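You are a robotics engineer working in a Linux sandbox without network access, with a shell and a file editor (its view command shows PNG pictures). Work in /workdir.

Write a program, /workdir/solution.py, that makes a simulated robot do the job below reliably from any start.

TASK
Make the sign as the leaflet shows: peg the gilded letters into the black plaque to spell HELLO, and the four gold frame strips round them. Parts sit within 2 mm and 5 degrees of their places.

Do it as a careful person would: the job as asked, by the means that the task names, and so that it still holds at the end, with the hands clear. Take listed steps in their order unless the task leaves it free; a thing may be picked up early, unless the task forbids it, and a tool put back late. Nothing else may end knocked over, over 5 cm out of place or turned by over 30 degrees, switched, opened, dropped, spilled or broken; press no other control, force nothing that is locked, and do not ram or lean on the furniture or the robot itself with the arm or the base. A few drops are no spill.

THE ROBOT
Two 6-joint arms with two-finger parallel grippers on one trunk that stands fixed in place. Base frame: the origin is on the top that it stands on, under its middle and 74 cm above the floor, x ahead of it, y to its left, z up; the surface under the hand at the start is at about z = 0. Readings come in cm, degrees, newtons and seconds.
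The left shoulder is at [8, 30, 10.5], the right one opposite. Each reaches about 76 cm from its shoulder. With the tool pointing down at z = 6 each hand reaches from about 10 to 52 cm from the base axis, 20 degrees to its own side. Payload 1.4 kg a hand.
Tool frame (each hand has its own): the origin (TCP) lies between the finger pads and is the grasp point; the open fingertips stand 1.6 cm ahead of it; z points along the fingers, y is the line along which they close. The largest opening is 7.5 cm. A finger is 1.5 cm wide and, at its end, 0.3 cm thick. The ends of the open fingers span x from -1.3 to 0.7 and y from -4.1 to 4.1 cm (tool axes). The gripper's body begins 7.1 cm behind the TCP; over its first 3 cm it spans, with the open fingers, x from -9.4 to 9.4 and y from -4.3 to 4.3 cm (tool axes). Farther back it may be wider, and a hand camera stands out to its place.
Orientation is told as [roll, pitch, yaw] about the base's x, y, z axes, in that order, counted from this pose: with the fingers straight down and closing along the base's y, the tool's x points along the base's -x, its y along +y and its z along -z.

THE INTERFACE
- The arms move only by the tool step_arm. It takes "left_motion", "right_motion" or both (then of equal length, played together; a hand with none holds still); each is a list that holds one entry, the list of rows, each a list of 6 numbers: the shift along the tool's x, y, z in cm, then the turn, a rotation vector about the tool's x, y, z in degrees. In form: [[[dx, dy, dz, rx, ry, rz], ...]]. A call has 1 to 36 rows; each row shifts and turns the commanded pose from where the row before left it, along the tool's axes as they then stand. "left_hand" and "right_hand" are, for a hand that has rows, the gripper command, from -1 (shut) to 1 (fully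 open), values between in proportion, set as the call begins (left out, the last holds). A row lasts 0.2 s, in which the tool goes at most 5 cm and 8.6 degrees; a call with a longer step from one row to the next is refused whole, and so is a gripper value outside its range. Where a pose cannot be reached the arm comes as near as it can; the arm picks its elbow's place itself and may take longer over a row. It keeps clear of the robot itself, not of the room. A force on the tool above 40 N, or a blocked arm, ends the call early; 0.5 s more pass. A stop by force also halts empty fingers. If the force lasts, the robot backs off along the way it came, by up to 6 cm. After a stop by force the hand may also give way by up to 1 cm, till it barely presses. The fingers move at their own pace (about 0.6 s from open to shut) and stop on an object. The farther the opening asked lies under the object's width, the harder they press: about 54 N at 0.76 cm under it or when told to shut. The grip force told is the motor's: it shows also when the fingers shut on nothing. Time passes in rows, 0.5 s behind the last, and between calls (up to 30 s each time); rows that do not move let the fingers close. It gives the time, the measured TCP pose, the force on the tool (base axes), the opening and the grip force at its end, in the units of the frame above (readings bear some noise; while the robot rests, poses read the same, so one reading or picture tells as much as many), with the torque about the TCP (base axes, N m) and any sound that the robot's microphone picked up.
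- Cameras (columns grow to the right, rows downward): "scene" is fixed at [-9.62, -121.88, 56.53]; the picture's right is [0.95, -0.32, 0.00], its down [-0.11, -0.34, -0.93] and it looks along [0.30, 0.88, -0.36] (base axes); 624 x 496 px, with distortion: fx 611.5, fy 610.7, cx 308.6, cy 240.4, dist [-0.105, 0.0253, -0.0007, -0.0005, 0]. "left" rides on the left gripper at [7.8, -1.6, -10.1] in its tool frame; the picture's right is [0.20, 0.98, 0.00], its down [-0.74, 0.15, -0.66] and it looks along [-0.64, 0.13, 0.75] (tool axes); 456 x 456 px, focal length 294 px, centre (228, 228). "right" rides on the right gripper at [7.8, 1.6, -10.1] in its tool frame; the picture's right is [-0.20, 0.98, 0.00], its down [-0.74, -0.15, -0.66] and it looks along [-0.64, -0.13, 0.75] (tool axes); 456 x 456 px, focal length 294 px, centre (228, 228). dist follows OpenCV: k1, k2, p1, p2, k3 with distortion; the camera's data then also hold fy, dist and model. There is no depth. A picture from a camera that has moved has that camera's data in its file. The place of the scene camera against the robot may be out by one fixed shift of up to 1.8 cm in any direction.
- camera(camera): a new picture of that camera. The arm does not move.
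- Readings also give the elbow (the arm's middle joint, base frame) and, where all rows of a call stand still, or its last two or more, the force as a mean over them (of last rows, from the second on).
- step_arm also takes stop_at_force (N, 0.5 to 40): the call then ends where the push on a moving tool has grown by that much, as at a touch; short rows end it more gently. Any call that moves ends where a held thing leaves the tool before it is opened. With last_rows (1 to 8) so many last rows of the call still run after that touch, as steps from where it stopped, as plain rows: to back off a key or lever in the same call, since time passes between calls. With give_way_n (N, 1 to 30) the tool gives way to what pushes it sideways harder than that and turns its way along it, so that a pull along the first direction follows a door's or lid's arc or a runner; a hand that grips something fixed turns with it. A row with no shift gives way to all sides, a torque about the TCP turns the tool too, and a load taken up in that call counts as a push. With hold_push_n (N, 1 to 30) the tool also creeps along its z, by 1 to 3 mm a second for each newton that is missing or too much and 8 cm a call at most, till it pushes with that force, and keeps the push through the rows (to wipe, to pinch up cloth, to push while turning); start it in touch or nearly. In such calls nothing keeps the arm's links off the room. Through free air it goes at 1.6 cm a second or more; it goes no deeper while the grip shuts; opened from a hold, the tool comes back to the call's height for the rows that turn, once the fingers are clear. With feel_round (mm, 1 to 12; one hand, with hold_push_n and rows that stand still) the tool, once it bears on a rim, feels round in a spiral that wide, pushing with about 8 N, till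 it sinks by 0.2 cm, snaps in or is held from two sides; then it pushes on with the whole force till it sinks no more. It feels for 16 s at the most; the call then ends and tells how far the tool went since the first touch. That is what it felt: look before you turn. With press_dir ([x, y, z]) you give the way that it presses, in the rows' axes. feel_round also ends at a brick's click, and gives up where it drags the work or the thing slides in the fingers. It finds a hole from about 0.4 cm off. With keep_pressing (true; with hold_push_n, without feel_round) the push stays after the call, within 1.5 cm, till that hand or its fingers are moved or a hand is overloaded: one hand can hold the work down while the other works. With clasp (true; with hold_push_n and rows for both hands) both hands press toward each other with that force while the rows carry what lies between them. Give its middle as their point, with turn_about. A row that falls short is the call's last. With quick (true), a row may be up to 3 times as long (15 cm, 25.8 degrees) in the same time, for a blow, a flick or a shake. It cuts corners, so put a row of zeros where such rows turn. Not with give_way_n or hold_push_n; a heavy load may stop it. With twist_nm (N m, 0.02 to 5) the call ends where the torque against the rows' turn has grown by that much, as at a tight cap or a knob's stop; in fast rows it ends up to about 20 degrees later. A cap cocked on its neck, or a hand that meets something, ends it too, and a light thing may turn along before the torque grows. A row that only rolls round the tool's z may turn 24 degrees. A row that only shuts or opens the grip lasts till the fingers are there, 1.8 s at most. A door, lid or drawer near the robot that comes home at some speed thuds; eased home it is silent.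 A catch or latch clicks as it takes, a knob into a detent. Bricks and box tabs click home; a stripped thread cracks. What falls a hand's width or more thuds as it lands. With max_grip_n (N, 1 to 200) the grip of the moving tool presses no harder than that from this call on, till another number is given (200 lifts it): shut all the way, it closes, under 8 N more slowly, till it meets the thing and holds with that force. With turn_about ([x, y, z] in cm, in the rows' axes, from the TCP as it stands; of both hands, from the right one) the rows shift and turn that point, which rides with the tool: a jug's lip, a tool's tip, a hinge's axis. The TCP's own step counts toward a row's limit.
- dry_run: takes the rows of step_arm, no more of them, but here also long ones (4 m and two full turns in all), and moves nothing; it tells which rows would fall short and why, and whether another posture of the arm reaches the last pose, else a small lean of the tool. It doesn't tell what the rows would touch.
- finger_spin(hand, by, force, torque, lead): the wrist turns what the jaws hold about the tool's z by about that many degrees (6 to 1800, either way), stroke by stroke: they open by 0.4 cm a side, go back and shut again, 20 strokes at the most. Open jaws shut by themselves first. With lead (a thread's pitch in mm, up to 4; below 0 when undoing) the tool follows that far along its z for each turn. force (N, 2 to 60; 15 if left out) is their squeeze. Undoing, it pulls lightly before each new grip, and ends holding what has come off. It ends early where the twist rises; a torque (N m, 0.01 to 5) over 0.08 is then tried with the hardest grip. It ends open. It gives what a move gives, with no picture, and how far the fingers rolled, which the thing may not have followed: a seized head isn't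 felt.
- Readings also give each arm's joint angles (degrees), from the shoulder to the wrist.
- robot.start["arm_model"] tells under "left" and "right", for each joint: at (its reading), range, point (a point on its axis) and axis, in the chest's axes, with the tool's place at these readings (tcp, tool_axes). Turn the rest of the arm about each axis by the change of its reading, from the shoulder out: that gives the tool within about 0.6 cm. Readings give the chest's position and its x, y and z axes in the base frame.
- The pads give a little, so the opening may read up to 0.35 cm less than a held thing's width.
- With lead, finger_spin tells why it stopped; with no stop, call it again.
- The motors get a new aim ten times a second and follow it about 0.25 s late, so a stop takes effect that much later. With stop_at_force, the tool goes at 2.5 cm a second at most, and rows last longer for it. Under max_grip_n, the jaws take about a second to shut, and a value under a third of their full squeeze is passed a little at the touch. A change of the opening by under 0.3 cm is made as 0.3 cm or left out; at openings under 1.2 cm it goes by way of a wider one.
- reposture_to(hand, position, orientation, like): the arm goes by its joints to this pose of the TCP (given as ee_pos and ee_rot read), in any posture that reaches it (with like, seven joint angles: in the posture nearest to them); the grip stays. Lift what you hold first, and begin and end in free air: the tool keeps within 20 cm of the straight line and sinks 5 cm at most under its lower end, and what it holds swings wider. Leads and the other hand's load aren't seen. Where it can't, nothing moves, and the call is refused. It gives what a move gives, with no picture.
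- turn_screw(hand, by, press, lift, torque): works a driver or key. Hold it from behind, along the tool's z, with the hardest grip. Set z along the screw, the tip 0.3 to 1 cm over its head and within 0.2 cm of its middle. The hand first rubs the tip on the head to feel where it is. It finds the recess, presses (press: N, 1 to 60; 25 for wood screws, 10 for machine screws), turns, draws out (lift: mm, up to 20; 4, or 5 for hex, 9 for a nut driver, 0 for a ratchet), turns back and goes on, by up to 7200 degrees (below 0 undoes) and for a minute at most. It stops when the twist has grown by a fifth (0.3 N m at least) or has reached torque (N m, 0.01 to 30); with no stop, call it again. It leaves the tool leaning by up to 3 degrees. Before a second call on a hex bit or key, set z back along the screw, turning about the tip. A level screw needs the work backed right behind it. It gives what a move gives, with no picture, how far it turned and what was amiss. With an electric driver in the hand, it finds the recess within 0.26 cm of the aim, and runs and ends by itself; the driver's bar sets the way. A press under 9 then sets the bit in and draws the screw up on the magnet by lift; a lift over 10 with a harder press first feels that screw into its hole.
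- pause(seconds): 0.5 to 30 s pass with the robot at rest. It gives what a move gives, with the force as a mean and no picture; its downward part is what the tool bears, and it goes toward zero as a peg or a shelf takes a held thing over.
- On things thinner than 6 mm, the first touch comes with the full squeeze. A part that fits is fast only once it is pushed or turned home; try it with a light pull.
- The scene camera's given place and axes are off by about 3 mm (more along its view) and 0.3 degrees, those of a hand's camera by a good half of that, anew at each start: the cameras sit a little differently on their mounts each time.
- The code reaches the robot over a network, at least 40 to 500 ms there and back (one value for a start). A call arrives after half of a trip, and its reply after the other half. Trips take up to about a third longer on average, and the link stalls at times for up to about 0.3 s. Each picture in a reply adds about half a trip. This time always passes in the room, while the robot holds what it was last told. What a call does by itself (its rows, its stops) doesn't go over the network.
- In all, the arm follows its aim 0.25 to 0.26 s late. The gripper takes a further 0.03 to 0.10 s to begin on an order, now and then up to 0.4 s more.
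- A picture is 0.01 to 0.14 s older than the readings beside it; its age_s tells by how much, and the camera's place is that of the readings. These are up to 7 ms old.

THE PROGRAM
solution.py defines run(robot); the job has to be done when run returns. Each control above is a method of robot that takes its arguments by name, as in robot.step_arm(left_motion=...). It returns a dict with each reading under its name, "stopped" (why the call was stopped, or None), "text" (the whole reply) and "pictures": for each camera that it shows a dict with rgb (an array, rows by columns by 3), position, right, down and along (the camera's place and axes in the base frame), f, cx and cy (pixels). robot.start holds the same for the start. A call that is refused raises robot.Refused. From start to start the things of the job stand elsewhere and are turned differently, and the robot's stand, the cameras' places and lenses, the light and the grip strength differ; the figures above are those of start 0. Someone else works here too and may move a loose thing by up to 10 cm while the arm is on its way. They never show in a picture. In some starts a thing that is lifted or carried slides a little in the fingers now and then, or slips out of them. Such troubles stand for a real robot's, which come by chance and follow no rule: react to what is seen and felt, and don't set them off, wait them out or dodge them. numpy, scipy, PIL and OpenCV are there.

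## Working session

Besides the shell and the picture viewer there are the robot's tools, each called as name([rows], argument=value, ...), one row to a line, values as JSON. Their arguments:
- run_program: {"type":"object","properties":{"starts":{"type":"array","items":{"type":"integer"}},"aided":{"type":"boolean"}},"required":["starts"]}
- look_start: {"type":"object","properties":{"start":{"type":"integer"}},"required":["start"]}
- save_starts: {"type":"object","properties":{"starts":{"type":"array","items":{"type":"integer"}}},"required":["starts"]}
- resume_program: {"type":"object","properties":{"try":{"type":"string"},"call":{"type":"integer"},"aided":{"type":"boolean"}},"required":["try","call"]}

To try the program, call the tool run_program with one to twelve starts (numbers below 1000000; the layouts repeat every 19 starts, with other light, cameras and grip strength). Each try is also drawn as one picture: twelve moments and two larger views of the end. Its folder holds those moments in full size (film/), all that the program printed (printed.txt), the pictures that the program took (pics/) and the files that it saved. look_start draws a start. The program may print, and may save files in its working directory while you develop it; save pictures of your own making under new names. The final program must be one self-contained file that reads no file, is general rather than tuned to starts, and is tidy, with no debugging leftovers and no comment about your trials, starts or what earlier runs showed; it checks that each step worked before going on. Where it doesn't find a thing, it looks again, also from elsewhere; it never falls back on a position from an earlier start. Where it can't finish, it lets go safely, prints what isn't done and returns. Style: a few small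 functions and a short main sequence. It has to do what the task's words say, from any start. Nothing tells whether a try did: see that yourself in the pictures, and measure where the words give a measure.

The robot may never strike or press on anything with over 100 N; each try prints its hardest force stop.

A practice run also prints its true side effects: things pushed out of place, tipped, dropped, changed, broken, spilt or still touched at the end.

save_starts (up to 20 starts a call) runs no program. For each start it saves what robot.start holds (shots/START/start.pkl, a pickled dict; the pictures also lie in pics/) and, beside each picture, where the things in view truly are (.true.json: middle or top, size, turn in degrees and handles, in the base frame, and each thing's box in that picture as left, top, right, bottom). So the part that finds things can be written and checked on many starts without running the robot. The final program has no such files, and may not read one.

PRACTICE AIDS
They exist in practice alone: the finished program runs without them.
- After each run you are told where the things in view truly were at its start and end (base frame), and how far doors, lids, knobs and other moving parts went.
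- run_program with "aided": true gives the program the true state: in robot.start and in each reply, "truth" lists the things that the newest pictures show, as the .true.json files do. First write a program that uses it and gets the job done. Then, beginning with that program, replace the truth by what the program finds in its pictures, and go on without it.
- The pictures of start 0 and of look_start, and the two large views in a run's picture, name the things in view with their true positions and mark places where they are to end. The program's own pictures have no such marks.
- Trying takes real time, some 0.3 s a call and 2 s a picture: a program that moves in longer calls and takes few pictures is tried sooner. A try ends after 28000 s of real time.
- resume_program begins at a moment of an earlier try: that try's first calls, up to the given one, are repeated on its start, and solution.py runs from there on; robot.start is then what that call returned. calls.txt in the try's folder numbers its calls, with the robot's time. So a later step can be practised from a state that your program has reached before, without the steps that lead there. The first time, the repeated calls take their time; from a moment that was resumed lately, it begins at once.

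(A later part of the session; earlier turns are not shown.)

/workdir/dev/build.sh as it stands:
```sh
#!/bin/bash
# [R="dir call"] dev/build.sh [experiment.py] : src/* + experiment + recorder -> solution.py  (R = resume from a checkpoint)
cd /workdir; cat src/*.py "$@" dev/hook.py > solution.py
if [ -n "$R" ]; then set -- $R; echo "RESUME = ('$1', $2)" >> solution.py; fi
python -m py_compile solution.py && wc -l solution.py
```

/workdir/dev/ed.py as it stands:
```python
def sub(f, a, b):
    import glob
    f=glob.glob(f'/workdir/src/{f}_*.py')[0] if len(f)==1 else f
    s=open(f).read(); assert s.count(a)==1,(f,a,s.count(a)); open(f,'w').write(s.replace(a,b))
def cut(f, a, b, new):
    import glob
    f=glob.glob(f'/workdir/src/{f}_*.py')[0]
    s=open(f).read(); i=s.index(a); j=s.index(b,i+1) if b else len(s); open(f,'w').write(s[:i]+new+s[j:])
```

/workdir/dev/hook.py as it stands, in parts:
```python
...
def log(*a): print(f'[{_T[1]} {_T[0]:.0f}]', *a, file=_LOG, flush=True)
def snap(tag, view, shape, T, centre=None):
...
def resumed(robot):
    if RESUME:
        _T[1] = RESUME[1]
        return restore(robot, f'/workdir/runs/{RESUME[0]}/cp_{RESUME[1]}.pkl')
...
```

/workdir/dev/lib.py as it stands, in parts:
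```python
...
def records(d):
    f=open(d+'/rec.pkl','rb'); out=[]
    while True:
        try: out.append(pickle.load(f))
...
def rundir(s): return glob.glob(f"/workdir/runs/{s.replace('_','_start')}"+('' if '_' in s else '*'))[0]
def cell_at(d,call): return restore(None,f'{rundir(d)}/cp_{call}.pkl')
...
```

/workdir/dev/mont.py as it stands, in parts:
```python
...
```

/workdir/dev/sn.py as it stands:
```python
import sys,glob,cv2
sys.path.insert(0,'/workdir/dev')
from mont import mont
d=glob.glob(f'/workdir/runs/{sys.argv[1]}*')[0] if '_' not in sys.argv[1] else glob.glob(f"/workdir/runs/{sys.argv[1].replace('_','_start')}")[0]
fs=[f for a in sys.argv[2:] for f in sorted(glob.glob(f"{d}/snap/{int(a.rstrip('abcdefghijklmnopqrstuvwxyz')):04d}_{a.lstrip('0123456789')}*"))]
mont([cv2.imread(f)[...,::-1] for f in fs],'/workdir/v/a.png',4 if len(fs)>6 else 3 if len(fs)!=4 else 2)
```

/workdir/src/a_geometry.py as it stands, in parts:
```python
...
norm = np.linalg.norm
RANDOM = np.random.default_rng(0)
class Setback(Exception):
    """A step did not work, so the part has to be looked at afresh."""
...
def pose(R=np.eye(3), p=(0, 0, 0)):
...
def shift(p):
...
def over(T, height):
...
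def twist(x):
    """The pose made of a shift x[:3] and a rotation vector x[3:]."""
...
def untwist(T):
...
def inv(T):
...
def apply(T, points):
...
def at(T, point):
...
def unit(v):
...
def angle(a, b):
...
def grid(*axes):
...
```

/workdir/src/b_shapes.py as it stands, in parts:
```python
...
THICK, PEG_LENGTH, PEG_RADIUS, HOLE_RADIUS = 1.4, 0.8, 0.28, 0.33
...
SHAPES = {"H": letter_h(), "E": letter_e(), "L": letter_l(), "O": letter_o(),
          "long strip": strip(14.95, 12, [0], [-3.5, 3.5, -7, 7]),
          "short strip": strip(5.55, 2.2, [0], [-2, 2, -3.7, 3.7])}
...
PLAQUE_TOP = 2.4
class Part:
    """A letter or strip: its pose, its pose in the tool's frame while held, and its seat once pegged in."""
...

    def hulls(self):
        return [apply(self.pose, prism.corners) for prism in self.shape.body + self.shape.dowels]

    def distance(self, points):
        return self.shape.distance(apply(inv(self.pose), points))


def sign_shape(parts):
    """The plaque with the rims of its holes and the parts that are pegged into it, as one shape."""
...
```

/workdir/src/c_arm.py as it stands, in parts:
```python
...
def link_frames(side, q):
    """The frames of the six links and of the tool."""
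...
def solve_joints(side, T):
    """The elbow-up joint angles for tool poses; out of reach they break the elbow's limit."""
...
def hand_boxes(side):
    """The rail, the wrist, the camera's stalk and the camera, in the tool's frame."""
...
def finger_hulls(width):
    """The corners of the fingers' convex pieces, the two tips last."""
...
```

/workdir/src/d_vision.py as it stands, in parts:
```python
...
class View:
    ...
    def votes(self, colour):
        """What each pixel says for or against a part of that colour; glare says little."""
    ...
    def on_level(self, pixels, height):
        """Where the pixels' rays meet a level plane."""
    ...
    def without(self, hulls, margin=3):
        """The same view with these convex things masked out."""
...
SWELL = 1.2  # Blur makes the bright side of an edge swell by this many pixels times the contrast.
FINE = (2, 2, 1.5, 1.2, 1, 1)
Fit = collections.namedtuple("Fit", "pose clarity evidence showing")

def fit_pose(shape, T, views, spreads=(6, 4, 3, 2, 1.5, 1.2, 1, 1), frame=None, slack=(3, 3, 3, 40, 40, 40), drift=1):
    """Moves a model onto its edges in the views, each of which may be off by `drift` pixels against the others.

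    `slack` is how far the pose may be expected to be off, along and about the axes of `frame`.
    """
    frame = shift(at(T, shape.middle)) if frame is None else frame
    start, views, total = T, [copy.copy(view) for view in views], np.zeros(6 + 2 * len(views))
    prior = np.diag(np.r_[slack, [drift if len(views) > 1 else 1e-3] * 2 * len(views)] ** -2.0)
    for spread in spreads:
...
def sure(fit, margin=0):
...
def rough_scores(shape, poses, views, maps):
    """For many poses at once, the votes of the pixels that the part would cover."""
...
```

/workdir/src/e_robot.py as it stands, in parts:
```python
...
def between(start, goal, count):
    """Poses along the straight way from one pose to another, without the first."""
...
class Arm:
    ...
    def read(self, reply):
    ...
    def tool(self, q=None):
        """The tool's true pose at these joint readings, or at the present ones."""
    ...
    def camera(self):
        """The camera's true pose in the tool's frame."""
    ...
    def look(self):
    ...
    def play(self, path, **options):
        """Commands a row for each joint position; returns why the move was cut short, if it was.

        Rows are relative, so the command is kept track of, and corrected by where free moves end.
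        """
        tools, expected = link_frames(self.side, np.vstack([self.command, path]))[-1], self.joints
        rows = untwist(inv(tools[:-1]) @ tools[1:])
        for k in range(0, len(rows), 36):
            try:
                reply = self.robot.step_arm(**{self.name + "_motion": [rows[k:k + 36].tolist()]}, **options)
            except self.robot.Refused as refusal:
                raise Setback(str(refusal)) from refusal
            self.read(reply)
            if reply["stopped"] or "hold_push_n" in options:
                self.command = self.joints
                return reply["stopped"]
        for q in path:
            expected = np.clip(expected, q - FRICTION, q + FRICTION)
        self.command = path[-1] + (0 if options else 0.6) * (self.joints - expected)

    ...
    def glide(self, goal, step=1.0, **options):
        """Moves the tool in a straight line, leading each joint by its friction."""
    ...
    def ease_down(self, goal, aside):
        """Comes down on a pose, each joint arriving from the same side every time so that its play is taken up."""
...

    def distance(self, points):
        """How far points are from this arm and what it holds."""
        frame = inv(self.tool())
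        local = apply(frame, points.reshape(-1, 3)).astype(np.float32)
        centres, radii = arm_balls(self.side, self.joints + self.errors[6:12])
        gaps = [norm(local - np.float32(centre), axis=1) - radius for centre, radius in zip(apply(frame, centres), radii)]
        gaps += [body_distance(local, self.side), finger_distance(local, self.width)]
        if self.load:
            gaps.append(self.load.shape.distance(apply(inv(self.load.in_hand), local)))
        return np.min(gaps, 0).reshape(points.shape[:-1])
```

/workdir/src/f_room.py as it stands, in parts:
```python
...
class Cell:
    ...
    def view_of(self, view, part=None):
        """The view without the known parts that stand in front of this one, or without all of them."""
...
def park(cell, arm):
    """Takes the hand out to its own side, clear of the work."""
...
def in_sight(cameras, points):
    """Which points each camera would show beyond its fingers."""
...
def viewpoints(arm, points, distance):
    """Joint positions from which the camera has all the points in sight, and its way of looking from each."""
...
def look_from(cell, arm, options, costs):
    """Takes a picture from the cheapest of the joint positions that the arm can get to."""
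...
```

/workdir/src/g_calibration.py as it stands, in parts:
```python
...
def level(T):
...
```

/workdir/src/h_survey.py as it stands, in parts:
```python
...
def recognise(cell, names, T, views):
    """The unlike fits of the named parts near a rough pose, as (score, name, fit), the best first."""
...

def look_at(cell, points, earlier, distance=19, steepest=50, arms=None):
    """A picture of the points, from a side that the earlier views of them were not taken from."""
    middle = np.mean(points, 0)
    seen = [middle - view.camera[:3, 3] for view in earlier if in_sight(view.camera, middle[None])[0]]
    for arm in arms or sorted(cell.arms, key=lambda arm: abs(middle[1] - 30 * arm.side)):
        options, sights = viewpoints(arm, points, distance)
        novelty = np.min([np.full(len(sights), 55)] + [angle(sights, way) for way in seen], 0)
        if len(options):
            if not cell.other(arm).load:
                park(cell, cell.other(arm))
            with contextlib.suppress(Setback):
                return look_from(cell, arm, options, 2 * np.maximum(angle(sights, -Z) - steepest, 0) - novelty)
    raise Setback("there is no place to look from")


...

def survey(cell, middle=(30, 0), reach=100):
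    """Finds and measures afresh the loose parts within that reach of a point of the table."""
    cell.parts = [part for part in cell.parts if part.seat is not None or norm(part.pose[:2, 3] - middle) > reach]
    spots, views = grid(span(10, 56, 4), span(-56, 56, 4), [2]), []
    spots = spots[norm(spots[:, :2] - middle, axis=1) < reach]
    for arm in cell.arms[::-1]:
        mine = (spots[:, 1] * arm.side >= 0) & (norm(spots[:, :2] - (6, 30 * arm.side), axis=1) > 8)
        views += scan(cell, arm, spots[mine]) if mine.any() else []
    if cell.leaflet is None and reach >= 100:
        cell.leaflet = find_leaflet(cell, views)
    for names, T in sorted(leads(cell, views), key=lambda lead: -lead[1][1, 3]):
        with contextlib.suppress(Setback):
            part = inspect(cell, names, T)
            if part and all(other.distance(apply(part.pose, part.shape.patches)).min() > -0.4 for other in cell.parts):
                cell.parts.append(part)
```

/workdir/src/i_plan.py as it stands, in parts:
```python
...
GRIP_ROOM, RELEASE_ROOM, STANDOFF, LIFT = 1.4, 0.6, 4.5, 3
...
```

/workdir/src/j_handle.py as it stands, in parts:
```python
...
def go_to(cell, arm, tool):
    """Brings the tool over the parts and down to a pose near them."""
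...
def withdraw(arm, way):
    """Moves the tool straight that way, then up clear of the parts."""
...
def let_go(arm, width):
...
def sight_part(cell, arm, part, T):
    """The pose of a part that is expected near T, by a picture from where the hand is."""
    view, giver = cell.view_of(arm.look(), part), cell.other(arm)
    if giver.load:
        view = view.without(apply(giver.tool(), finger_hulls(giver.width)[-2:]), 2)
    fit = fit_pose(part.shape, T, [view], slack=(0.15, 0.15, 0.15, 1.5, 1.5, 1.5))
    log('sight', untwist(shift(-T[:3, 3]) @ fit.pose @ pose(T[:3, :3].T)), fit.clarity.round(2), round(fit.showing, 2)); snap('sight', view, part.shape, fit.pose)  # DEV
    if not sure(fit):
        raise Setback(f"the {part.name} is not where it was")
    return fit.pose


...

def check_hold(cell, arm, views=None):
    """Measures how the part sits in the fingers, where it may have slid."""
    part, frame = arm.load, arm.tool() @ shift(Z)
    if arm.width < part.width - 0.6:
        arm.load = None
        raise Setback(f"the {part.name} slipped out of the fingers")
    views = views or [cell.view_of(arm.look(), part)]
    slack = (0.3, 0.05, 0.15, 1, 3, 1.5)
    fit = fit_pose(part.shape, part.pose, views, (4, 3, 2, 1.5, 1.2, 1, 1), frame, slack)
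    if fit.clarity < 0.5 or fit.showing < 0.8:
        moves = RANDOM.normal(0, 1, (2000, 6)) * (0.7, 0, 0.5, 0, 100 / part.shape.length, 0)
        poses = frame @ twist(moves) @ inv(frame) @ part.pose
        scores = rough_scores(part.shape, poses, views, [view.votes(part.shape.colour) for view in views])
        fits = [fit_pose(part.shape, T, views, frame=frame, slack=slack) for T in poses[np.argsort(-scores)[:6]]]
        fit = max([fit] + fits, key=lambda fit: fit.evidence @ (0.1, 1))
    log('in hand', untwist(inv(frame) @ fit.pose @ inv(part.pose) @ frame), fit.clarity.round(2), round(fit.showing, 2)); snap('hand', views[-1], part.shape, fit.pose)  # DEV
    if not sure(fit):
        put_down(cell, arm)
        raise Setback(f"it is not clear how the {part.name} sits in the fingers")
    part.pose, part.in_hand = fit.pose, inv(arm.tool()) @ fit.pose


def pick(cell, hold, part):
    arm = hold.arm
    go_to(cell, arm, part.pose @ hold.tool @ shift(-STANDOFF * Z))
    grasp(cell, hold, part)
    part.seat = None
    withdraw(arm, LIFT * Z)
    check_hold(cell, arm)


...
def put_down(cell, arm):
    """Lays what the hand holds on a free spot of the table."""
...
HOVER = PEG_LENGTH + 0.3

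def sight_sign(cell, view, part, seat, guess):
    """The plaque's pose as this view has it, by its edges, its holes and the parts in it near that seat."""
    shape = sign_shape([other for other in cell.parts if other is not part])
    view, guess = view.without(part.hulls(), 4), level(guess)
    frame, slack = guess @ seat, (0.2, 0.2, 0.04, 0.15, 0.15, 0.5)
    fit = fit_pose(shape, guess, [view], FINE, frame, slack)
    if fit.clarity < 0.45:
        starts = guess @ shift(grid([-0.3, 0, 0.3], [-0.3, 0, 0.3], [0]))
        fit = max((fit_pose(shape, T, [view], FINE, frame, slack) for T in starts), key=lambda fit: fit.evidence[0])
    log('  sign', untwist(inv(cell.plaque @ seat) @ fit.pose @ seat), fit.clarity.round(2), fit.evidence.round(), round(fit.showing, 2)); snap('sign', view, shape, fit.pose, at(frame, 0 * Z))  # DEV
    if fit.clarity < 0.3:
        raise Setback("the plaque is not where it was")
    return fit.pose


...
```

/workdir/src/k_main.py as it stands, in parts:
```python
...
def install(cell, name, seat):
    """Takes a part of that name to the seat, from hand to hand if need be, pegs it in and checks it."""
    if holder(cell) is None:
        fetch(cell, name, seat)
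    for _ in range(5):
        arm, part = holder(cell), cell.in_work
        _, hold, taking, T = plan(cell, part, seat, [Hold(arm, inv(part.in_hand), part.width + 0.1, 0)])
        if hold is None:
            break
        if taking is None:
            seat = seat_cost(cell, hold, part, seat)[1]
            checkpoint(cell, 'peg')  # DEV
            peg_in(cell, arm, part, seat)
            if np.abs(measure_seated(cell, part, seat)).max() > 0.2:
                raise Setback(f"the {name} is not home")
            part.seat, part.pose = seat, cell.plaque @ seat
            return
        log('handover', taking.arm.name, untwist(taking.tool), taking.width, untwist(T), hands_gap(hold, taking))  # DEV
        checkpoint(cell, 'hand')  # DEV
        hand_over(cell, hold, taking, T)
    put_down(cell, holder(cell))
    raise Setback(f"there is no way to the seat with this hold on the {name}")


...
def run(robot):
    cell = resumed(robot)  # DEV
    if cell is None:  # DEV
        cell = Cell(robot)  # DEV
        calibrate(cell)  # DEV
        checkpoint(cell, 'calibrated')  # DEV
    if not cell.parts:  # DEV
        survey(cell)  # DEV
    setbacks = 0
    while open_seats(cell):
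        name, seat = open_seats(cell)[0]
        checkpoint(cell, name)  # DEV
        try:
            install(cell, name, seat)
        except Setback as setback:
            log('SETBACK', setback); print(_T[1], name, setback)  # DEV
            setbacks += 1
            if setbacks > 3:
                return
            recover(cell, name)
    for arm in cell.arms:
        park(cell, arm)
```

View /workdir/v/a.png

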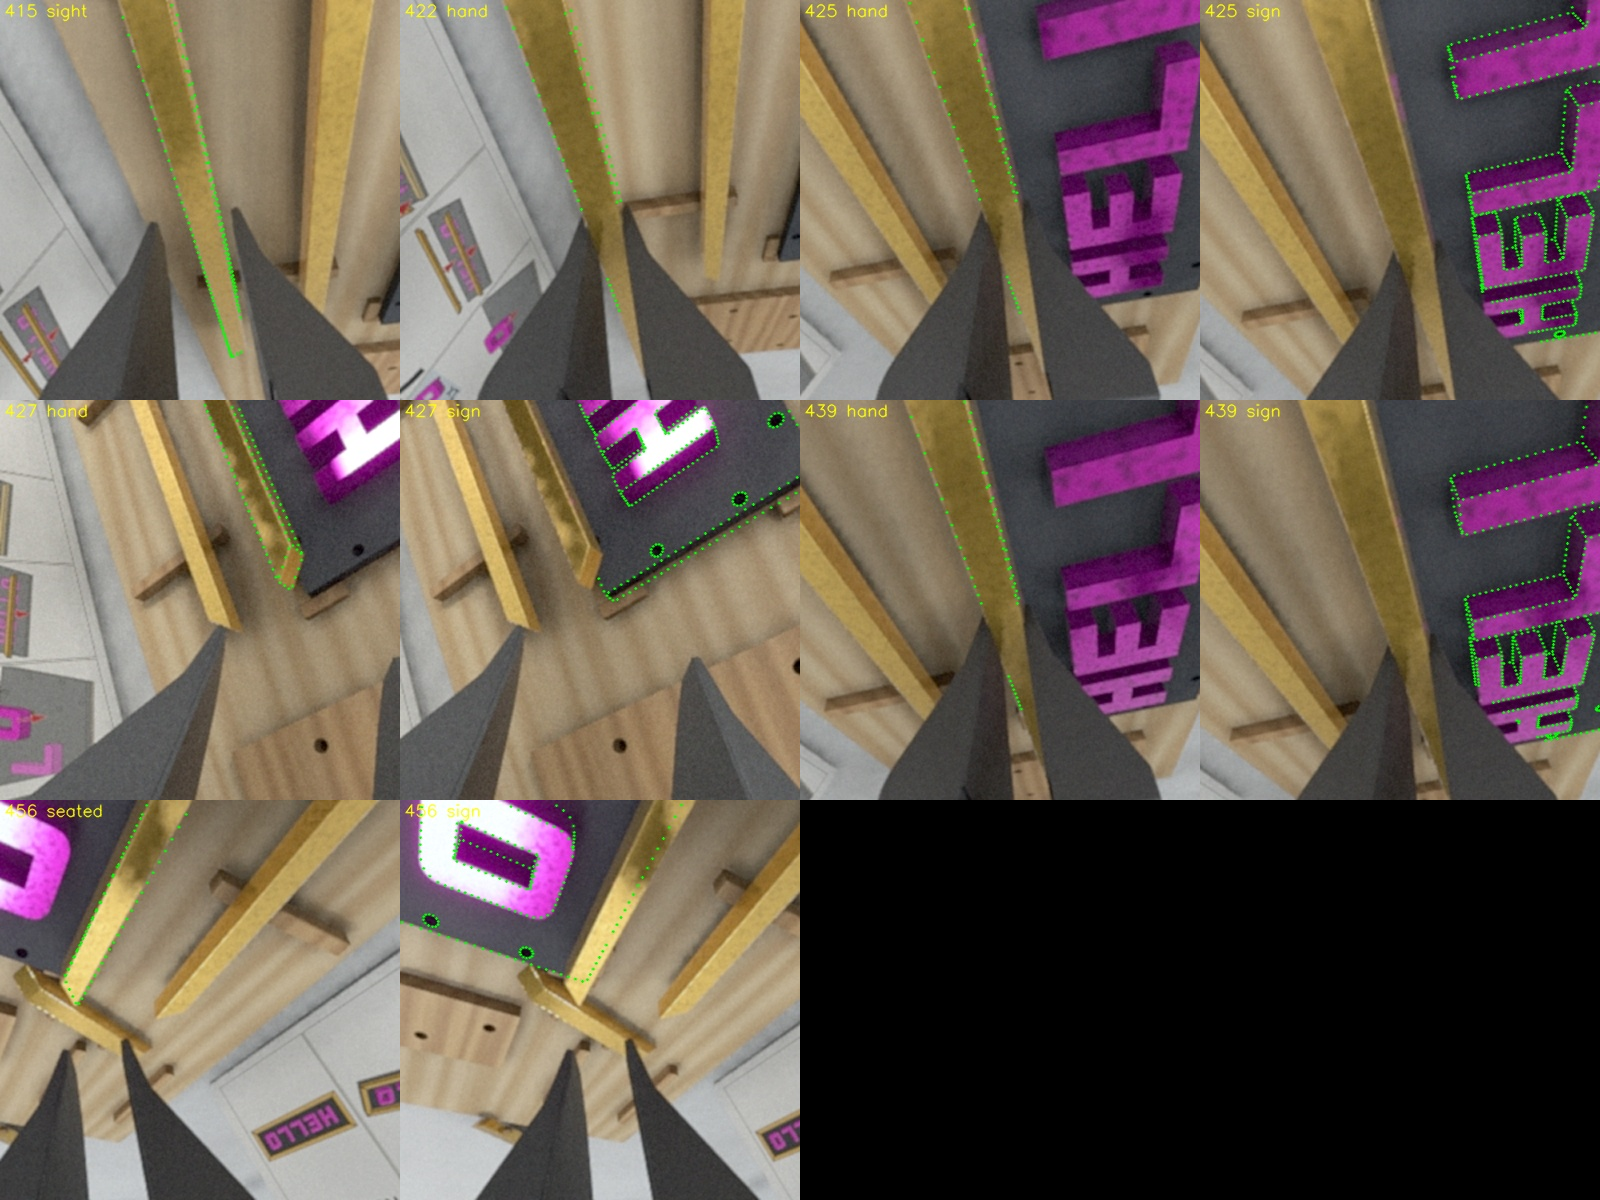

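```bash
cd /workdir && cat > dev/t31.py <<'EOF'
exec(open('/workdir/dev/lib.py').read())
cell=cell_at('014',305); arm=cell.arms[0]; R=records(rundir('014'))[1:]
T=link_frames(1,arm.command)[-1]
for k,(n,kw,r) in enumerate(R,258):
    if k<=305 or n!='step_arm' or 'left_motion' not in kw: continue
    if k>360: break
    for row in kw['left_motion'][0]: T=T@twist(row)
    arm.read(r); q=solve_joints(1,T)
    if len(kw['left_motion'][0])==7: print(k,'cmd',T[:3,3],'read-cmd',arm.joints-q,(link_frames(1,arm.joints)[-1]-T)[:3,3],r['left_force'])
    if r['stopped']: T=link_frames(1,arm.joints)[-1]
EOF
python dev/t31.py;  awk -F'[][ ]' '$2>=308 && $2<=360' runs/014_start3/log.txt | grep -e '  sign' | cut -c1-120
```

```text
309 cmd [30.2  -3.89  5.7 ] read-cmd [ 0.01 -0.05 -0.53  0.7  -0.5  -0.43] [0.1  0.09 0.26] [0.5, 0.2, 1.2]
311 cmd [30.14 -3.98  5.52] read-cmd [ 0.11  0.11 -0.67  0.68 -0.42 -0.32] [0.18 0.08 0.22] [-2.4, 0.1, 1.0]
313 cmd [30.22 -3.86  5.52] read-cmd [ 0.   -0.07 -0.61  0.77 -0.4  -0.43] [0.08 0.06 0.31] [1.0, -0.5, 1.8]
315 cmd [30.31 -3.85  5.51] read-cmd [ 0.1  -0.   -0.87  1.13 -0.31 -0.35] [0.09 0.12 0.38] [-1.0, -1.3, 1.3]
317 cmd [30.33 -3.8   5.39] read-cmd [-0.01  0.08 -0.62  0.88 -0.57 -0.34] [0.08 0.14 0.22] [-1.0, 0.9, 1.7]
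319 cmd [30.24 -3.9   5.5 ] read-cmd [ 0.17  0.28 -1.31  1.3  -0.37 -0.34] [0.21 0.08 0.38] [-0.3, -0.9, 1.5]
349 cmd [30.24 -8.81  5.59] read-cmd [-0.03  0.07 -0.63  0.99 -0.54 -0.45] [-0.    0.2   0.21] [1.8, -2.2, 1.0]
351 cmd [30.22 -8.77  5.61] read-cmd [-0.03 -0.02 -0.59  0.71 -0.54 -0.59] [0.04 0.11 0.27] [0.5, -0.3, 1.4]
353 cmd [30.22 -8.7   5.52] read-cmd [-0.07  0.06 -0.77  1.15 -0.59 -0.57] [-0.03  0.19  0.28] [0.8, -2.0, 1.9]
355 cmd [30.29 -8.68  5.55] read-cmd [ 0.04 -0.11 -0.47  1.07 -0.44 -0.24] [-0.01  0.29  0.27] [0.4, -1.5, 2.8]
357 cmd [30.35 -8.7   5.54] read-cmd [-0.06  0.02 -0.74  0.84 -0.53 -0.46] [0.04 0.08 0.31] [-0.3, 0.8, 2.0]
359 cmd [30.27 -8.68  5.49] read-cmd [ 0.06  0.19 -0.72  0.99 -0.48 -0.36] [0.07 0.2  0.16] [0.9, -0.6, 1.2]
[308 626]   sign [-0.14 -0.02  0.08  0.1  -0.06 -0.01] 0.6 [177.  84.] 0.78
[310 628]   sign [ 0.02 -0.13 -0.02  0.04 -0.11 -0.23] 0.6 [168.  73.] 0.77
[312 630]   sign [-0.06 -0.02 -0.02  0.05 -0.13 -0.06] 0.61 [170.  73.] 0.78
[314 633]   sign [-0.04  0.02  0.04  0.07 -0.23 -0.09] 0.6 [163.  73.] 0.77
[316 635]   sign [-0.13  0.05 -0.02  0.03 -0.09  0.1 ] 0.6 [170.  74.] 0.78
[318 638]   sign [-0.04 -0.06  0.    0.06 -0.18 -0.19] 0.61 [169.  72.] 0.78
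[320 640]   sign [-0.09  0.04 -0.02  0.02 -0.17 -0.04] 0.61 [170.  74.] 0.78
[328 657]   sign [-0.02 -0.23  0.05  0.03 -0.02  0.  ] 0.53 [112. 111.] 0.86
[330 661]   sign [ 0.02 -0.15 -0.07 -0.03 -0.01  0.16] 0.6 [199. 100.] 0.77
[348 693]   sign [-0.07 -0.05  0.01  0.02 -0.01  0.05] 0.59 [82. -9.] 0.0
[350 695]   sign [-0.03 -0.07  0.04  0.07 -0.11  0.05] 0.53 [68. -9.] 0.0
[352 698]   sign [-0.03 -0.04 -0.    0.07 -0.11  0.08] 0.53 [66. -9.] 0.0
[354 700]   sign [-0.06 -0.    0.05  0.11 -0.11  0.09] 0.54 [69. -9.] 0.0
[356 702]   sign [-0.09  0.07  0.04  0.15 -0.15  0.16] 0.52 [65. -9.] 0.0
[358 705]   sign [-0.03  0.02  0.03  0.09 -0.14  0.19] 0.53 [69. -9.] 0.0
[360 707]   sign [-0.06  0.08  0.04  0.15 -0.17  0.19] 0.52 [66. -9.] 0.0
```

```bash
cd /workdir && python - <<'EOF'
exec(open('/workdir/dev/ed.py').read())
sub('e','(0 if options else 0.6)','(0 if options else 0.5)')
sub('e','''    def distance(self, points):''','''    def hulls(self):
        """The corners of the convex pieces of the hand."""
        boxes = [grid(*np.transpose(box)) for box in hand_boxes(self.side)]
        return [apply(self.tool(), hull) for hull in [*boxes, *finger_hulls(self.width)]]

    def distance(self, points):''')
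cut('h','def look_at','def survey','''def look_at(cell, points, earlier, arms=None):
    """A picture of the points from a side that the earlier views were not taken from, across a row of them."""
    middle, row = np.mean(points, 0), unit(points[-1] - points[0])
    seen = [middle - view.camera[:3, 3] for view in earlier if in_sight(view.camera, middle[None])[0]]
    region = (np.array(points)[:, None] + grid([-2, 2], [-2, 2], [-1, 1])).reshape(-1, 3)
    for arm in arms or sorted(cell.arms, key=lambda arm: abs(middle[1] - 30 * arm.side)):
        other = cell.other(arm)
        options, sights = viewpoints(arm, region, 19)
        if len(options):
            if not other.load:
                park(cell, other)
            novelty = np.min([np.full(len(sights), 55)] + [angle(sights, way) for way in seen], 0)
            hidden = np.mean([(other.distance(point - sights[:, None] * np.c_[3:21:3]) < 0.5).any(1)
                              for point in points], 0)
            costs = 2 * np.maximum(angle(sights, -Z) - 50, 0) - novelty + 40 * (sights @ row) ** 2 + 100 * hidden
            with contextlib.suppress(Setback):
                return look_from(cell, arm, options, costs).without(other.hulls())
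    raise Setback("there is no place to look from")


def sections(shape):
    """Rows of points on a part, each to be seen in one picture: all of a small part, each end of a long one."""
    reach = max(shape.length / 2 - 3, 0)
    rows = [(-reach - 2, 4 - reach), (reach - 4, reach + 2)] if reach > 5 else [(-reach, reach)]
    return np.multiply.outer(rows, X)


def inspect(cell, names, T):
    """Looks at a thing from several sides till it is clear what it is and how it lies."""
    rows, views = apply(T, sections(SHAPES[names[0]])), []
    for count in (4 - len(rows), 1, 2):
        for points in np.repeat(rows, count, 0):
            views.append(cell.view_of(look_at(cell, points, views)))
        (score, name, fit), *others = recognise(cell, names, T, views)
        log('inspect', name, untwist(fit.pose), round(score), [(n[:2], round(s)) for s, n, _ in others[:2]], fit.clarity.round(2), round(fit.showing, 2))  # DEV
        if fit.showing < 0.3:
            return None
        lead = 0.7 if "strip" in name else 2
        if sure(fit, 0.07) and all(rival < score - lead * len(views) for rival, _, _ in others):
            break
    for k, view in enumerate(views): snap(f'inspect{k}', view, SHAPES[name], fit.pose, rows[k * len(rows) // 4 % len(rows)].mean(0))  # DEV
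    return Part(name, fit.pose) if sure(fit) else None


''')
cut('j','def check_hold','def pick(','''def check_hold(cell, arm, views=None):
    """Measures how the part sits in the fingers, where it may have slid."""
    part, frame = arm.load, arm.tool() @ shift(Z)
    if arm.width < part.width - 0.6:
        arm.load = None
        raise Setback(f"the {part.name} slipped out of the fingers")
    views = views or [cell.view_of(arm.look(), part)]
    edge_on = part.shape.colour == "gold" and len(views) == 1
    slack = (0.1, 0.05, 0.02, 0.1, 0.3, 1) if edge_on else (0.3, 0.05, 0.15, 0.5, 2, 1)
    fit = fit_pose(part.shape, part.pose, views, (4, 3) + FINE, frame, slack, 0.2)
    if not sure(fit, 0.1):
        moves = RANDOM.normal(0, 1, (2000, 6)) * (0.7, 0, 0.3, 0, 70 / part.shape.length, 0)
        poses = frame @ twist(moves) @ inv(frame) @ part.pose
        scores = rough_scores(part.shape, poses, views, [view.votes(part.shape.colour) for view in views])
        fits = [fit_pose(part.shape, T, views, WIDE, frame, slack, 0.2) for T in poses[np.argsort(-scores)[:6]]]
        fit = max([fit] + fits, key=lambda other: other.clarity + other.showing + 0.1 * (other is fit))
    log('  in hand', untwist(inv(frame) @ fit.pose @ inv(part.pose) @ frame), fit.clarity.round(2), round(fit.showing, 2)); [snap(f'hand{k}', v, part.shape, fit.pose) for k, v in enumerate(views)]  # DEV
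    if not sure(fit):
        put_down(cell, arm)
        raise Setback(f"it is not clear how the {part.name} sits in the fingers")
    part.pose, part.in_hand = fit.pose, inv(arm.tool()) @ fit.pose


''')
sub('j','''    fit = fit_pose(part.shape, T, [view], slack=(0.15, 0.15, 0.15, 1.5, 1.5, 1.5))
''','''    if giver.load or part.shape.colour != "gold":
        fit = fit_pose(part.shape, T, [view], slack=(0.15, 0.15, 0.1, 1, 1, 1.5))
    else:
        fit = fit_pose(part.shape, T, [view], slack=(0.15, 0.15, 0.02, 0.2, 0.2, 1.5))
''')
sub('d','spreads=(6, 4, 3, 2, 1.5, 1.2, 1, 1), frame','spreads=WIDE, frame')
sub('d','FINE = (2, 2, 1.5, 1.2, 1, 1)','FINE, WIDE = (2, 2, 1.5, 1.2, 1, 1), (6, 4, 3, 2, 1.5, 1.2, 1, 1)')
cut('j','def sight_sign',None,'''def anchor(cell, view, part, guess):
    """The plaque's pose as this view has it, by its edges, its holes and the other parts in it."""
    shape = sign_shape([other for other in cell.parts if other is not part])
    view, guess = view.without(part.hulls(), 4), level(guess)
    frame = shift(view.on_level(view.centre - (0, 100), PLAQUE_TOP))
    slack = (0.2, 0.2, 0.04, 0.15, 0.15, 0.5)
    fit = fit_pose(shape, guess, [view], FINE, frame, slack)
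    if fit.clarity < 0.45:
        starts = guess @ shift(grid([-0.3, 0, 0.3], [-0.3, 0, 0.3], [0]))
        fit = max((fit_pose(shape, T, [view], FINE, frame, slack) for T in starts), key=lambda fit: fit.evidence[0])
    log('  sign', untwist(inv(frame) @ fit.pose @ inv(cell.plaque) @ frame), fit.clarity.round(2), fit.evidence.round()); snap('sign', view, shape, fit.pose, at(part.pose, 0 * Z))  # DEV
    if fit.clarity < 0.3:
        raise Setback("the plaque is not where it was")
    return fit.pose


def anchored(cell, view, part, plaque):
    """The view of a part, with its camera placed so that the plaque has that pose."""
    view.camera = plaque @ inv(anchor(cell, view, part, cell.plaque)) @ view.camera
    return cell.view_of(view, part)


def peg_misses(part, seat):
    """How far each peg of a part is from where that pose has it, along the pose's axes."""
    return apply(inv(seat) @ part.pose, part.shape.pegs) - part.shape.pegs


def sight_work(cell, arm, plaque, helper):
    """Measures the held part over the plaque, from the side too if the other arm helps; returns the plaque's pose."""
    part, view = arm.load, arm.look()
    plaque = anchor(cell, view, part, plaque)
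    views = [cell.view_of(view, part)]
    if helper:
        views.append(anchored(cell, helper.look().without(arm.hulls()), part, plaque))
    check_hold(cell, arm, views)
    return plaque


def line_up(cell, arm, seat, plaque, helper):
    """Steers the part by sight to just over its holes; returns the plaque's pose as the arm has it."""
    part, aim = arm.load, plaque
    outward = 0.35 * (part.name == "short strip") * (plaque @ seat)[:3, 1]
    for tolerance in (0.08, 0.1, 0.12, 0.15):
        arm.ease_down(aim @ over(seat, HOVER) @ inv(part.in_hand), outward)
        plaque = sight_work(cell, arm, aim, helper)
        aim, misses = between(aim, plaque, 2)[0], peg_misses(part, plaque @ over(seat, HOVER))
        log('line up', misses.ravel(), arm.force)  # DEV
        if norm(misses * (1, 1, 0.3), axis=1).max() < tolerance:
            break
    return plaque


def sink(cell, arm, seat, plaque, helper):
    """Lowers the pegs into their holes, feeling round where they miss; returns whether they are in."""
    part = arm.load
    arm.glide(over(arm.tool(), -0.2 - peg_misses(part, plaque @ seat)[:, 2].mean()), 0.3, stop_at_force=10)
    for attempt in range(4):
        if helper:
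            plaque = sight_work(cell, arm, plaque, helper)
        log('  at', peg_misses(part, plaque @ seat).ravel(), arm.force)  # DEV
        if peg_misses(part, plaque @ seat)[:, 2].max() < 0.35:
            return True
        if attempt < 3:
            arm.play([arm.command], hold_push_n=8, feel_round=4, press_dir=(-arm.tool()[2, :3]).tolist())
    return False


def peg_in(cell, arm, seat):
    """Pegs the held part into its seat, pushes it home and lets go. The other arm watches a strip from the side."""
    part, helper = arm.load, None
    go_to(cell, arm, cell.plaque @ over(seat, LIFT) @ inv(part.in_hand))
    if part.shape.colour == "gold":
        helper, rows = cell.other(arm), apply(cell.plaque @ over(seat, 1), sections(part.shape))
        look_at(cell, max(rows, key=lambda row: row[0, 1] * helper.side), [], [helper])
    plaque = sight_work(cell, arm, cell.plaque, helper)
    for _ in range(3):
        plaque = line_up(cell, arm, seat, plaque, helper)
        if sink(cell, arm, seat, plaque, helper):
            park(cell, cell.other(arm))
            arm.glide(over(arm.tool(), -0.8), 0.2, stop_at_force=15)
            log('  pushed', peg_misses(part, plaque @ seat).ravel(), arm.force)  # DEV
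            part.pose = cell.plaque @ seat
            return let_go(arm, part.width + 0.1 + RELEASE_ROOM)
    park(cell, cell.other(arm))
    withdraw(arm, LIFT * Z)
    raise Setback(f"the pegs of the {part.name} do not find their holes")


def measure_seated(cell, arm, part, seat):
    """Measures a part that should be in its seat, from over it and from the side; returns how far its pegs are off."""
    seat = cell.plaque @ seat
    views = [anchored(cell, arm.look(), part, cell.plaque)]
    for row in apply(seat, sections(part.shape)):
        views.append(anchored(cell, look_at(cell, row, views, [arm, cell.other(arm)]), part, cell.plaque))
    starts = seat @ shift(np.outer([0, PEG_LENGTH], Z))
    fit = max((fit_pose(part.shape, T, views, (3,) + FINE, drift=0.1) for T in starts), key=lambda fit: fit.clarity)
    part.pose = fit.pose
    log('seated', part.name, peg_misses(part, seat).ravel(), fit.clarity.round(2), round(fit.showing, 2)); [snap(f'seated{k}', v, part.shape, fit.pose) for k, v in enumerate(views)]  # DEV
    if not sure(fit):
        raise Setback(f"the {part.name} is not in its place")
    return peg_misses(part, seat)


''')
sub('k','peg_in(cell, arm, part, seat)','peg_in(cell, arm, seat)')
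sub('k','measure_seated(cell, part, seat)','measure_seated(cell, arm, part, seat)')
sub('k','setbacks > 3','setbacks > 1')
EOF
R="014_start3 408" dev/build.sh; ls runs/014_start3/cp*; tail -3 runs/014_start3/calls.txt | cut -c1-100
```

```text
1716 solution.py
runs/014_start3/cp_257.pkl
runs/014_start3/cp_269.pkl
runs/014_start3/cp_292.pkl
runs/014_start3/cp_305.pkl
runs/014_start3/cp_330.pkl
runs/014_start3/cp_345.pkl
runs/014_start3/cp_371.pkl
runs/014_start3/cp_384.pkl
runs/014_start3/cp_408.pkl
runs/014_start3/cp_422.pkl
runs/014_start3/cp_504.pkl
runs/014_start3/cp_517.pkl
runs/014_start3/cp_596.pkl
runs/014_start3/cp_610.pkl
runs/014_start3/cp_671.pkl
runs/014_start3/cp_686.pkl
692 1349.1 s step_arm
693 1350.8 s step_arm
694 1352.1 s step_arm
```

```bash
cd /workdir && sed -i 's/^    if RESUME:/    if RESUME and robot.start["t"] > 1:/' dev/hook.py && R="014_start3 408" dev/build.sh
```

```text
1716 solution.py
```

resume_program(try="014_start3", call=408)

```text
start 3: the program ran to its end; ended at 1014 s after 118 calls; force stops 1, the hardest at 40 N; side effects: none; picture: runs/015_start3/film.png
truly, at the start (base frame, cm): gilded letter middle [29.4, -38.3, 2.2], turned 124.0 degrees; gilded letter middle [20.3, 24.5, 1.1], turned 165.0 degrees; gilded letter middle [51.7, 20.5, 1.1], turned -80.0 degrees; gilded letter middle [27.8, 34.6, 1.1], turned 101.0 degrees; gilded letter middle [36.3, 35.6, 1.1], turned -151.0 degrees; long frame strip middle [40.7, -5.0, 2.4], turned -90.0 degrees; long frame strip middle [45.5, -5.0, 2.4], turned 90.0 degrees; short frame strip middle [37.2, -43.5, 1.3], turned 136.0 degrees; short frame strip middle [37.6, -23.9, 1.7], turned 161.0 degrees; black sign plaque middle [30.1, -5.0,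 1.8], turned -90.0 degrees; sign project board middle [35.7, -5.0, 1.1], turned -90.0 degrees; sign leaflet middle [61.5, -7.7, 13.3], turned -93.0 degrees; thread spool middle [65.7, 62.0, 2.2], turned 90.0 degrees
truly, at the end (base frame, cm): gilded letter middle [30.2, 4.6, 2.7], turned 90.0 degrees; gilded letter middle [30.1, -0.2, 2.7], turned -90.0 degrees; gilded letter middle [30.1, -5.1, 2.7], turned -90.0 degrees; gilded letter middle [30.2, -9.8, 2.7], turned -90.0 degrees; gilded letter middle [30.1, -14.6, 2.7], turned 90.0 degrees; long frame strip middle [40.7, -5.0, 2.4], turned -90.0 degrees; long frame strip middle [35.1, -5.1, 2.7], turned 90.0 degrees; short frame strip middle [37.2, -43.5, 1.3], turned 136.0 degrees; short frame strip middle [37.6, -23.9, 1.7], turned 161.0 degrees; black sign plaque middle [30.1, -5.0, 1.8], turned -90.0 degrees; sign project board middle [35.7, -5.0, 1.1], turned -90.0 degrees; sign leaflet middle [61.5, -7.7, 13.3], turned -93.0 degrees
452 long strip the long strip is not home
526 long strip the long strip is not home
```

```bash
cd /workdir && grep -v -e '  sign' runs/015_start3/log.txt | cut -c1-150; ls runs/015_start3/snap | tr '\n' ' '
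```

```text
[408 0] == checkpoint long strip
[408 0] chosen long strip right 5.2 [  0.35   0.     2.   178.46   0.   -23.49] 1.2 part [ 45.43  -5.39   1.89   0.82  -1.11 -90.15]
[413 822] sight [-0.1   0.02  0.    0.02  0.1   0.3 ] 0.43 0.76
[415 824] sight [-0.11  0.01  0.01  0.01  0.08 -0.03] 0.4 0.75
[418 828] gripped 1.2 1.1 51.9 [ 0.08 -0.13  0.05  0.1  -0.05  0.15] [6.2 2.9 4.2]
[421 831]   in hand [ 1.3  -0.18  0.4  -0.02 -3.18 -1.08] 0.38 0.88
[421 831] == checkpoint peg
[427 838]   in hand [-0.48 -0.06 -0.43  0.73  3.43  1.44] 0.47 0.74
[430 841]   in hand [-0.33  0.01  0.1   0.13  1.04  0.61] 0.53 0.85
[430 841] line up [-0.17  0.15  0.03 -0.17 -0.2   0.41] [ 0.2 -0.5  2. ]
[433 844]   in hand [-0.47  0.09 -0.04 -0.18 -0.98 -0.69] 0.62 0.83
[433 844] line up [-0.57 -0.32  0.46 -0.58  0.11 -0.01] [-0.2 -0.6  1.5]
[436 847]   in hand [-0.01  0.03 -0.01 -0.18 -0.24 -0.22] 0.65 0.84
[436 847] line up [-0.02 -0.01  0.17 -0.02  0.09  0.1 ] [-0.6 -0.2  1.1]
[437 850]   stopped: stopped in row 6 (right hand): the force on the tool changed by as much as was asked; the commanded pose now lies on the row's li
[439 850]   in hand [-0.    0.    0.01 -0.16 -1.25  0.01] 0.66 0.86
[439 850]   at [ 0.04 -0.08  0.6   0.03 -0.03 -0.  ] [-2.5 -1.9  0.6]
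[440 868]   felt: ['the right tool went since the first touch: [0.24, 0.07, -0.48]']
[442 868]   in hand [-0.02  0.01 -0.08 -0.13  2.14 -0.1 ] 0.64 0.85
[442 868]   at [ 0.01  0.08 -0.11  0.01 -0.05 -0.1 ] [-1.1  4.9 11.8]
[444 875]   pushed [ 0.16  0.29 -0.38  0.16  0.08 -0.36] [-2.6  1.6 24.3]
[445 876]   stopped: stopped in row 1 (right hand): the force on the tool passed its limit at 40 N (the readings are from after the stop); the command
[452 886] seated long strip [-0.07  0.21 -0.16 -0.07  0.13 -0.32] 0.67 0.88
[452 886] SETBACK the long strip is not home
[471 926] inspect long strip [40.65 -5.34  1.86 -1.82 -1.2  89.58] 90 [('lo', 86)] 0.57 0.82
[481 947] inspect long strip [ 35.08  -5.33   2.24   1.79  -1.85 -90.22] 77 [('lo', 73)] 0.61 0.87
[488 961] inspect short strip [ 37.16 -24.55   1.58 -86.99  14.92 -15.74] 36 [('sh', 30)] 0.39 0.76
[488 961] == checkpoint long strip
[488 961] chosen long strip right 5.5 [  0.35   0.     2.   178.46   0.   -23.49] 1.2 part [ 35.08  -5.33   2.24   1.79  -1.85 -90.22]
[493 972] sight [-0.11  0.09 -0.01  0.03 -0.43  0.24] 0.57 0.79
[495 974] sight [ 0.    0.03 -0.01 -0.05 -0.37 -0.14] 0.51 0.77
[498 978] gripped 1.2 1.1 51.8 [ 0.17  0.15 -0.    0.04  0.76  0.22] [1.7 0.6 2.4]
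[501 981]   in hand [ 0.03 -0.05  0.   -0.   -0.13 -0.13] 0.4 0.81
[501 981] == checkpoint peg
[507 988]   in hand [-0.03 -0.04  0.13 -0.17 -1.13  0.18] 0.53 0.82
[510 991]   in hand [-0.03 -0.01 -0.04  0.06  1.07  0.21] 0.67 0.85
[510 991] line up [ 0.06  0.16 -0.43  0.06 -0.1   0.02] [2.3 1.7 0.9]
[513 994]   in hand [ 0.01 -0.01  0.01  0.03  0.43  0.13] 0.64 0.84
[513 994] line up [ 0.04  0.05 -0.05  0.04  0.01  0.16] [0.3 0.  1.9]
[516 997]   in hand [ 0.01 -0.    0.03 -0.05 -0.18 -0.07] 0.67 0.86
[516 997]   at [ 0.02  0.15 -0.19  0.02 -0.   -0.  ] [-0.2 -1.5  1.3]
[518 1003]   stopped: stopped in row 6 (right hand): the force on the tool changed by as much as was asked; the commanded pose now lies on the row's l
[518 1003]   pushed [ 0.1   0.23 -0.42  0.09  0.04 -0.24] [-1.3 -0.7  1.9]
[526 1014] seated long strip [ 0.02 -0.06 -0.22  0.02 -0.06 -0.03] 0.57 0.82
[526 1014] SETBACK the long strip is not home
[526 1014] cpu 12
0413_sight.jpg 0415_sight.jpg 0421_hand0.jpg 0426_sign.jpg 0427_hand0.jpg 0427_hand1.jpg 0427_sign.jpg 0429_sign.jpg 0430_hand0.jpg 0430_hand1.jpg 0430_sign.jpg 0432_sign.jpg 0433_hand0.jpg 0433_hand1.jpg 0433_sign.jpg 0435_sign.jpg 0436_hand0.jpg 0436_hand1.jpg 0436_sign.jpg 0438_sign.jpg 0439_hand0.jpg 0439_hand1.jpg 0439_sign.jpg 0441_sign.jpg 0442_hand0.jpg 0442_hand1.jpg 0442_sign.jpg 0448_sign.jpg 0450_sign.jpg 0452_seated0.jpg 0452_seated1.jpg 0452_seated2.jpg 0452_sign.jpg 0471_inspect0.jpg 0471_inspect1.jpg 0471_inspect2.jpg 0471_inspect3.jpg 0481_inspect0.jpg 0481_inspect1.jpg 0481_inspect2.jpg 0481_inspect3.jpg 0488_inspect0.jpg 0488_inspect1.jpg 0488_inspect2.jpg 0493_sight.jpg 0495_sight.jpg 0501_hand0.jpg 0506_sign.jpg 0507_hand0.jpg 0507_hand1.jpg 0507_sign.jpg 0509_sign.jpg 0510_hand0.jpg 0510_hand1.jpg 0510_sign.jpg 0512_sign.jpg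 0513_hand0.jpg 0513_hand1.jpg 0513_sign.jpg 0515_sign.jpg 0516_hand0.jpg 0516_hand1.jpg 0516_sign.jpg 0522_sign.jpg 0524_sign.jpg 0526_seated0.jpg 0526_seated1.jpg 0526_seated2.jpg 0526_sign.jpg 
```

```bash
cd /workdir && python dev/sn.py 015 421 427h 442h 452se 526se 495; python - <<'EOF'
exec(open('/workdir/dev/lib.py').read())
for k,(n,kw,r) in enumerate(records(rundir('015'))[1:],409):
    if 443<=k<=447: print(k,{a:np.round(b,2).tolist() if 'motion' not in a else np.round(np.sum(b[0],0),2).tolist() for a,b in kw.items()},r['right_ee_pos'],r['right_ee_rot'],r['right_force'],r['right_grip_width'],r['stopped'])
EOF
```

```text
443 {'left_motion': [-18.09, 38.29, -14.73, -40.09, -23.37, -20.46]} [35.18, -5.63, 4.15] [5.1, -16.8, 85.1] [-1.5, 4.5, 11.3] 1.1 None
444 {'right_motion': [0.21, -0.13, 0.9, 0.09, -0.08, -0.03], 'stop_at_force': 15} [35.13, -5.61, 3.96] [5.0, -16.9, 85.1] [-2.6, 1.6, 24.3] 1.1 None
445 {'right_motion': [0.0, 0.0, 0.0, 0.0, 0.0, 0.0], 'right_hand': -0.52} [34.74, -5.55, 4.11] [6.3, -17.2, 84.5] [0.1, 0.9, 4.7] 1.9 stopped in row 1 (right hand): the force on the tool passed its limit at 40 N (the readings are from after the stop); the commanded pose is now the measured one
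446 {'right_motion': [-0.12, 0.23, -4.62, -0.36, -0.29, -0.37]} [35.1, -6.76, 8.15] [6.0, -17.1, 84.7] [-0.4, 1.5, -3.3] 2.2 None
447 {'right_motion': [-0.21, 0.01, -0.97, 0.34, 0.26, 0.51]} [35.21, -6.79, 9.21] [6.0, -17.1, 84.6] [-0.5, -2.3, -0.2] 2.2 None
```

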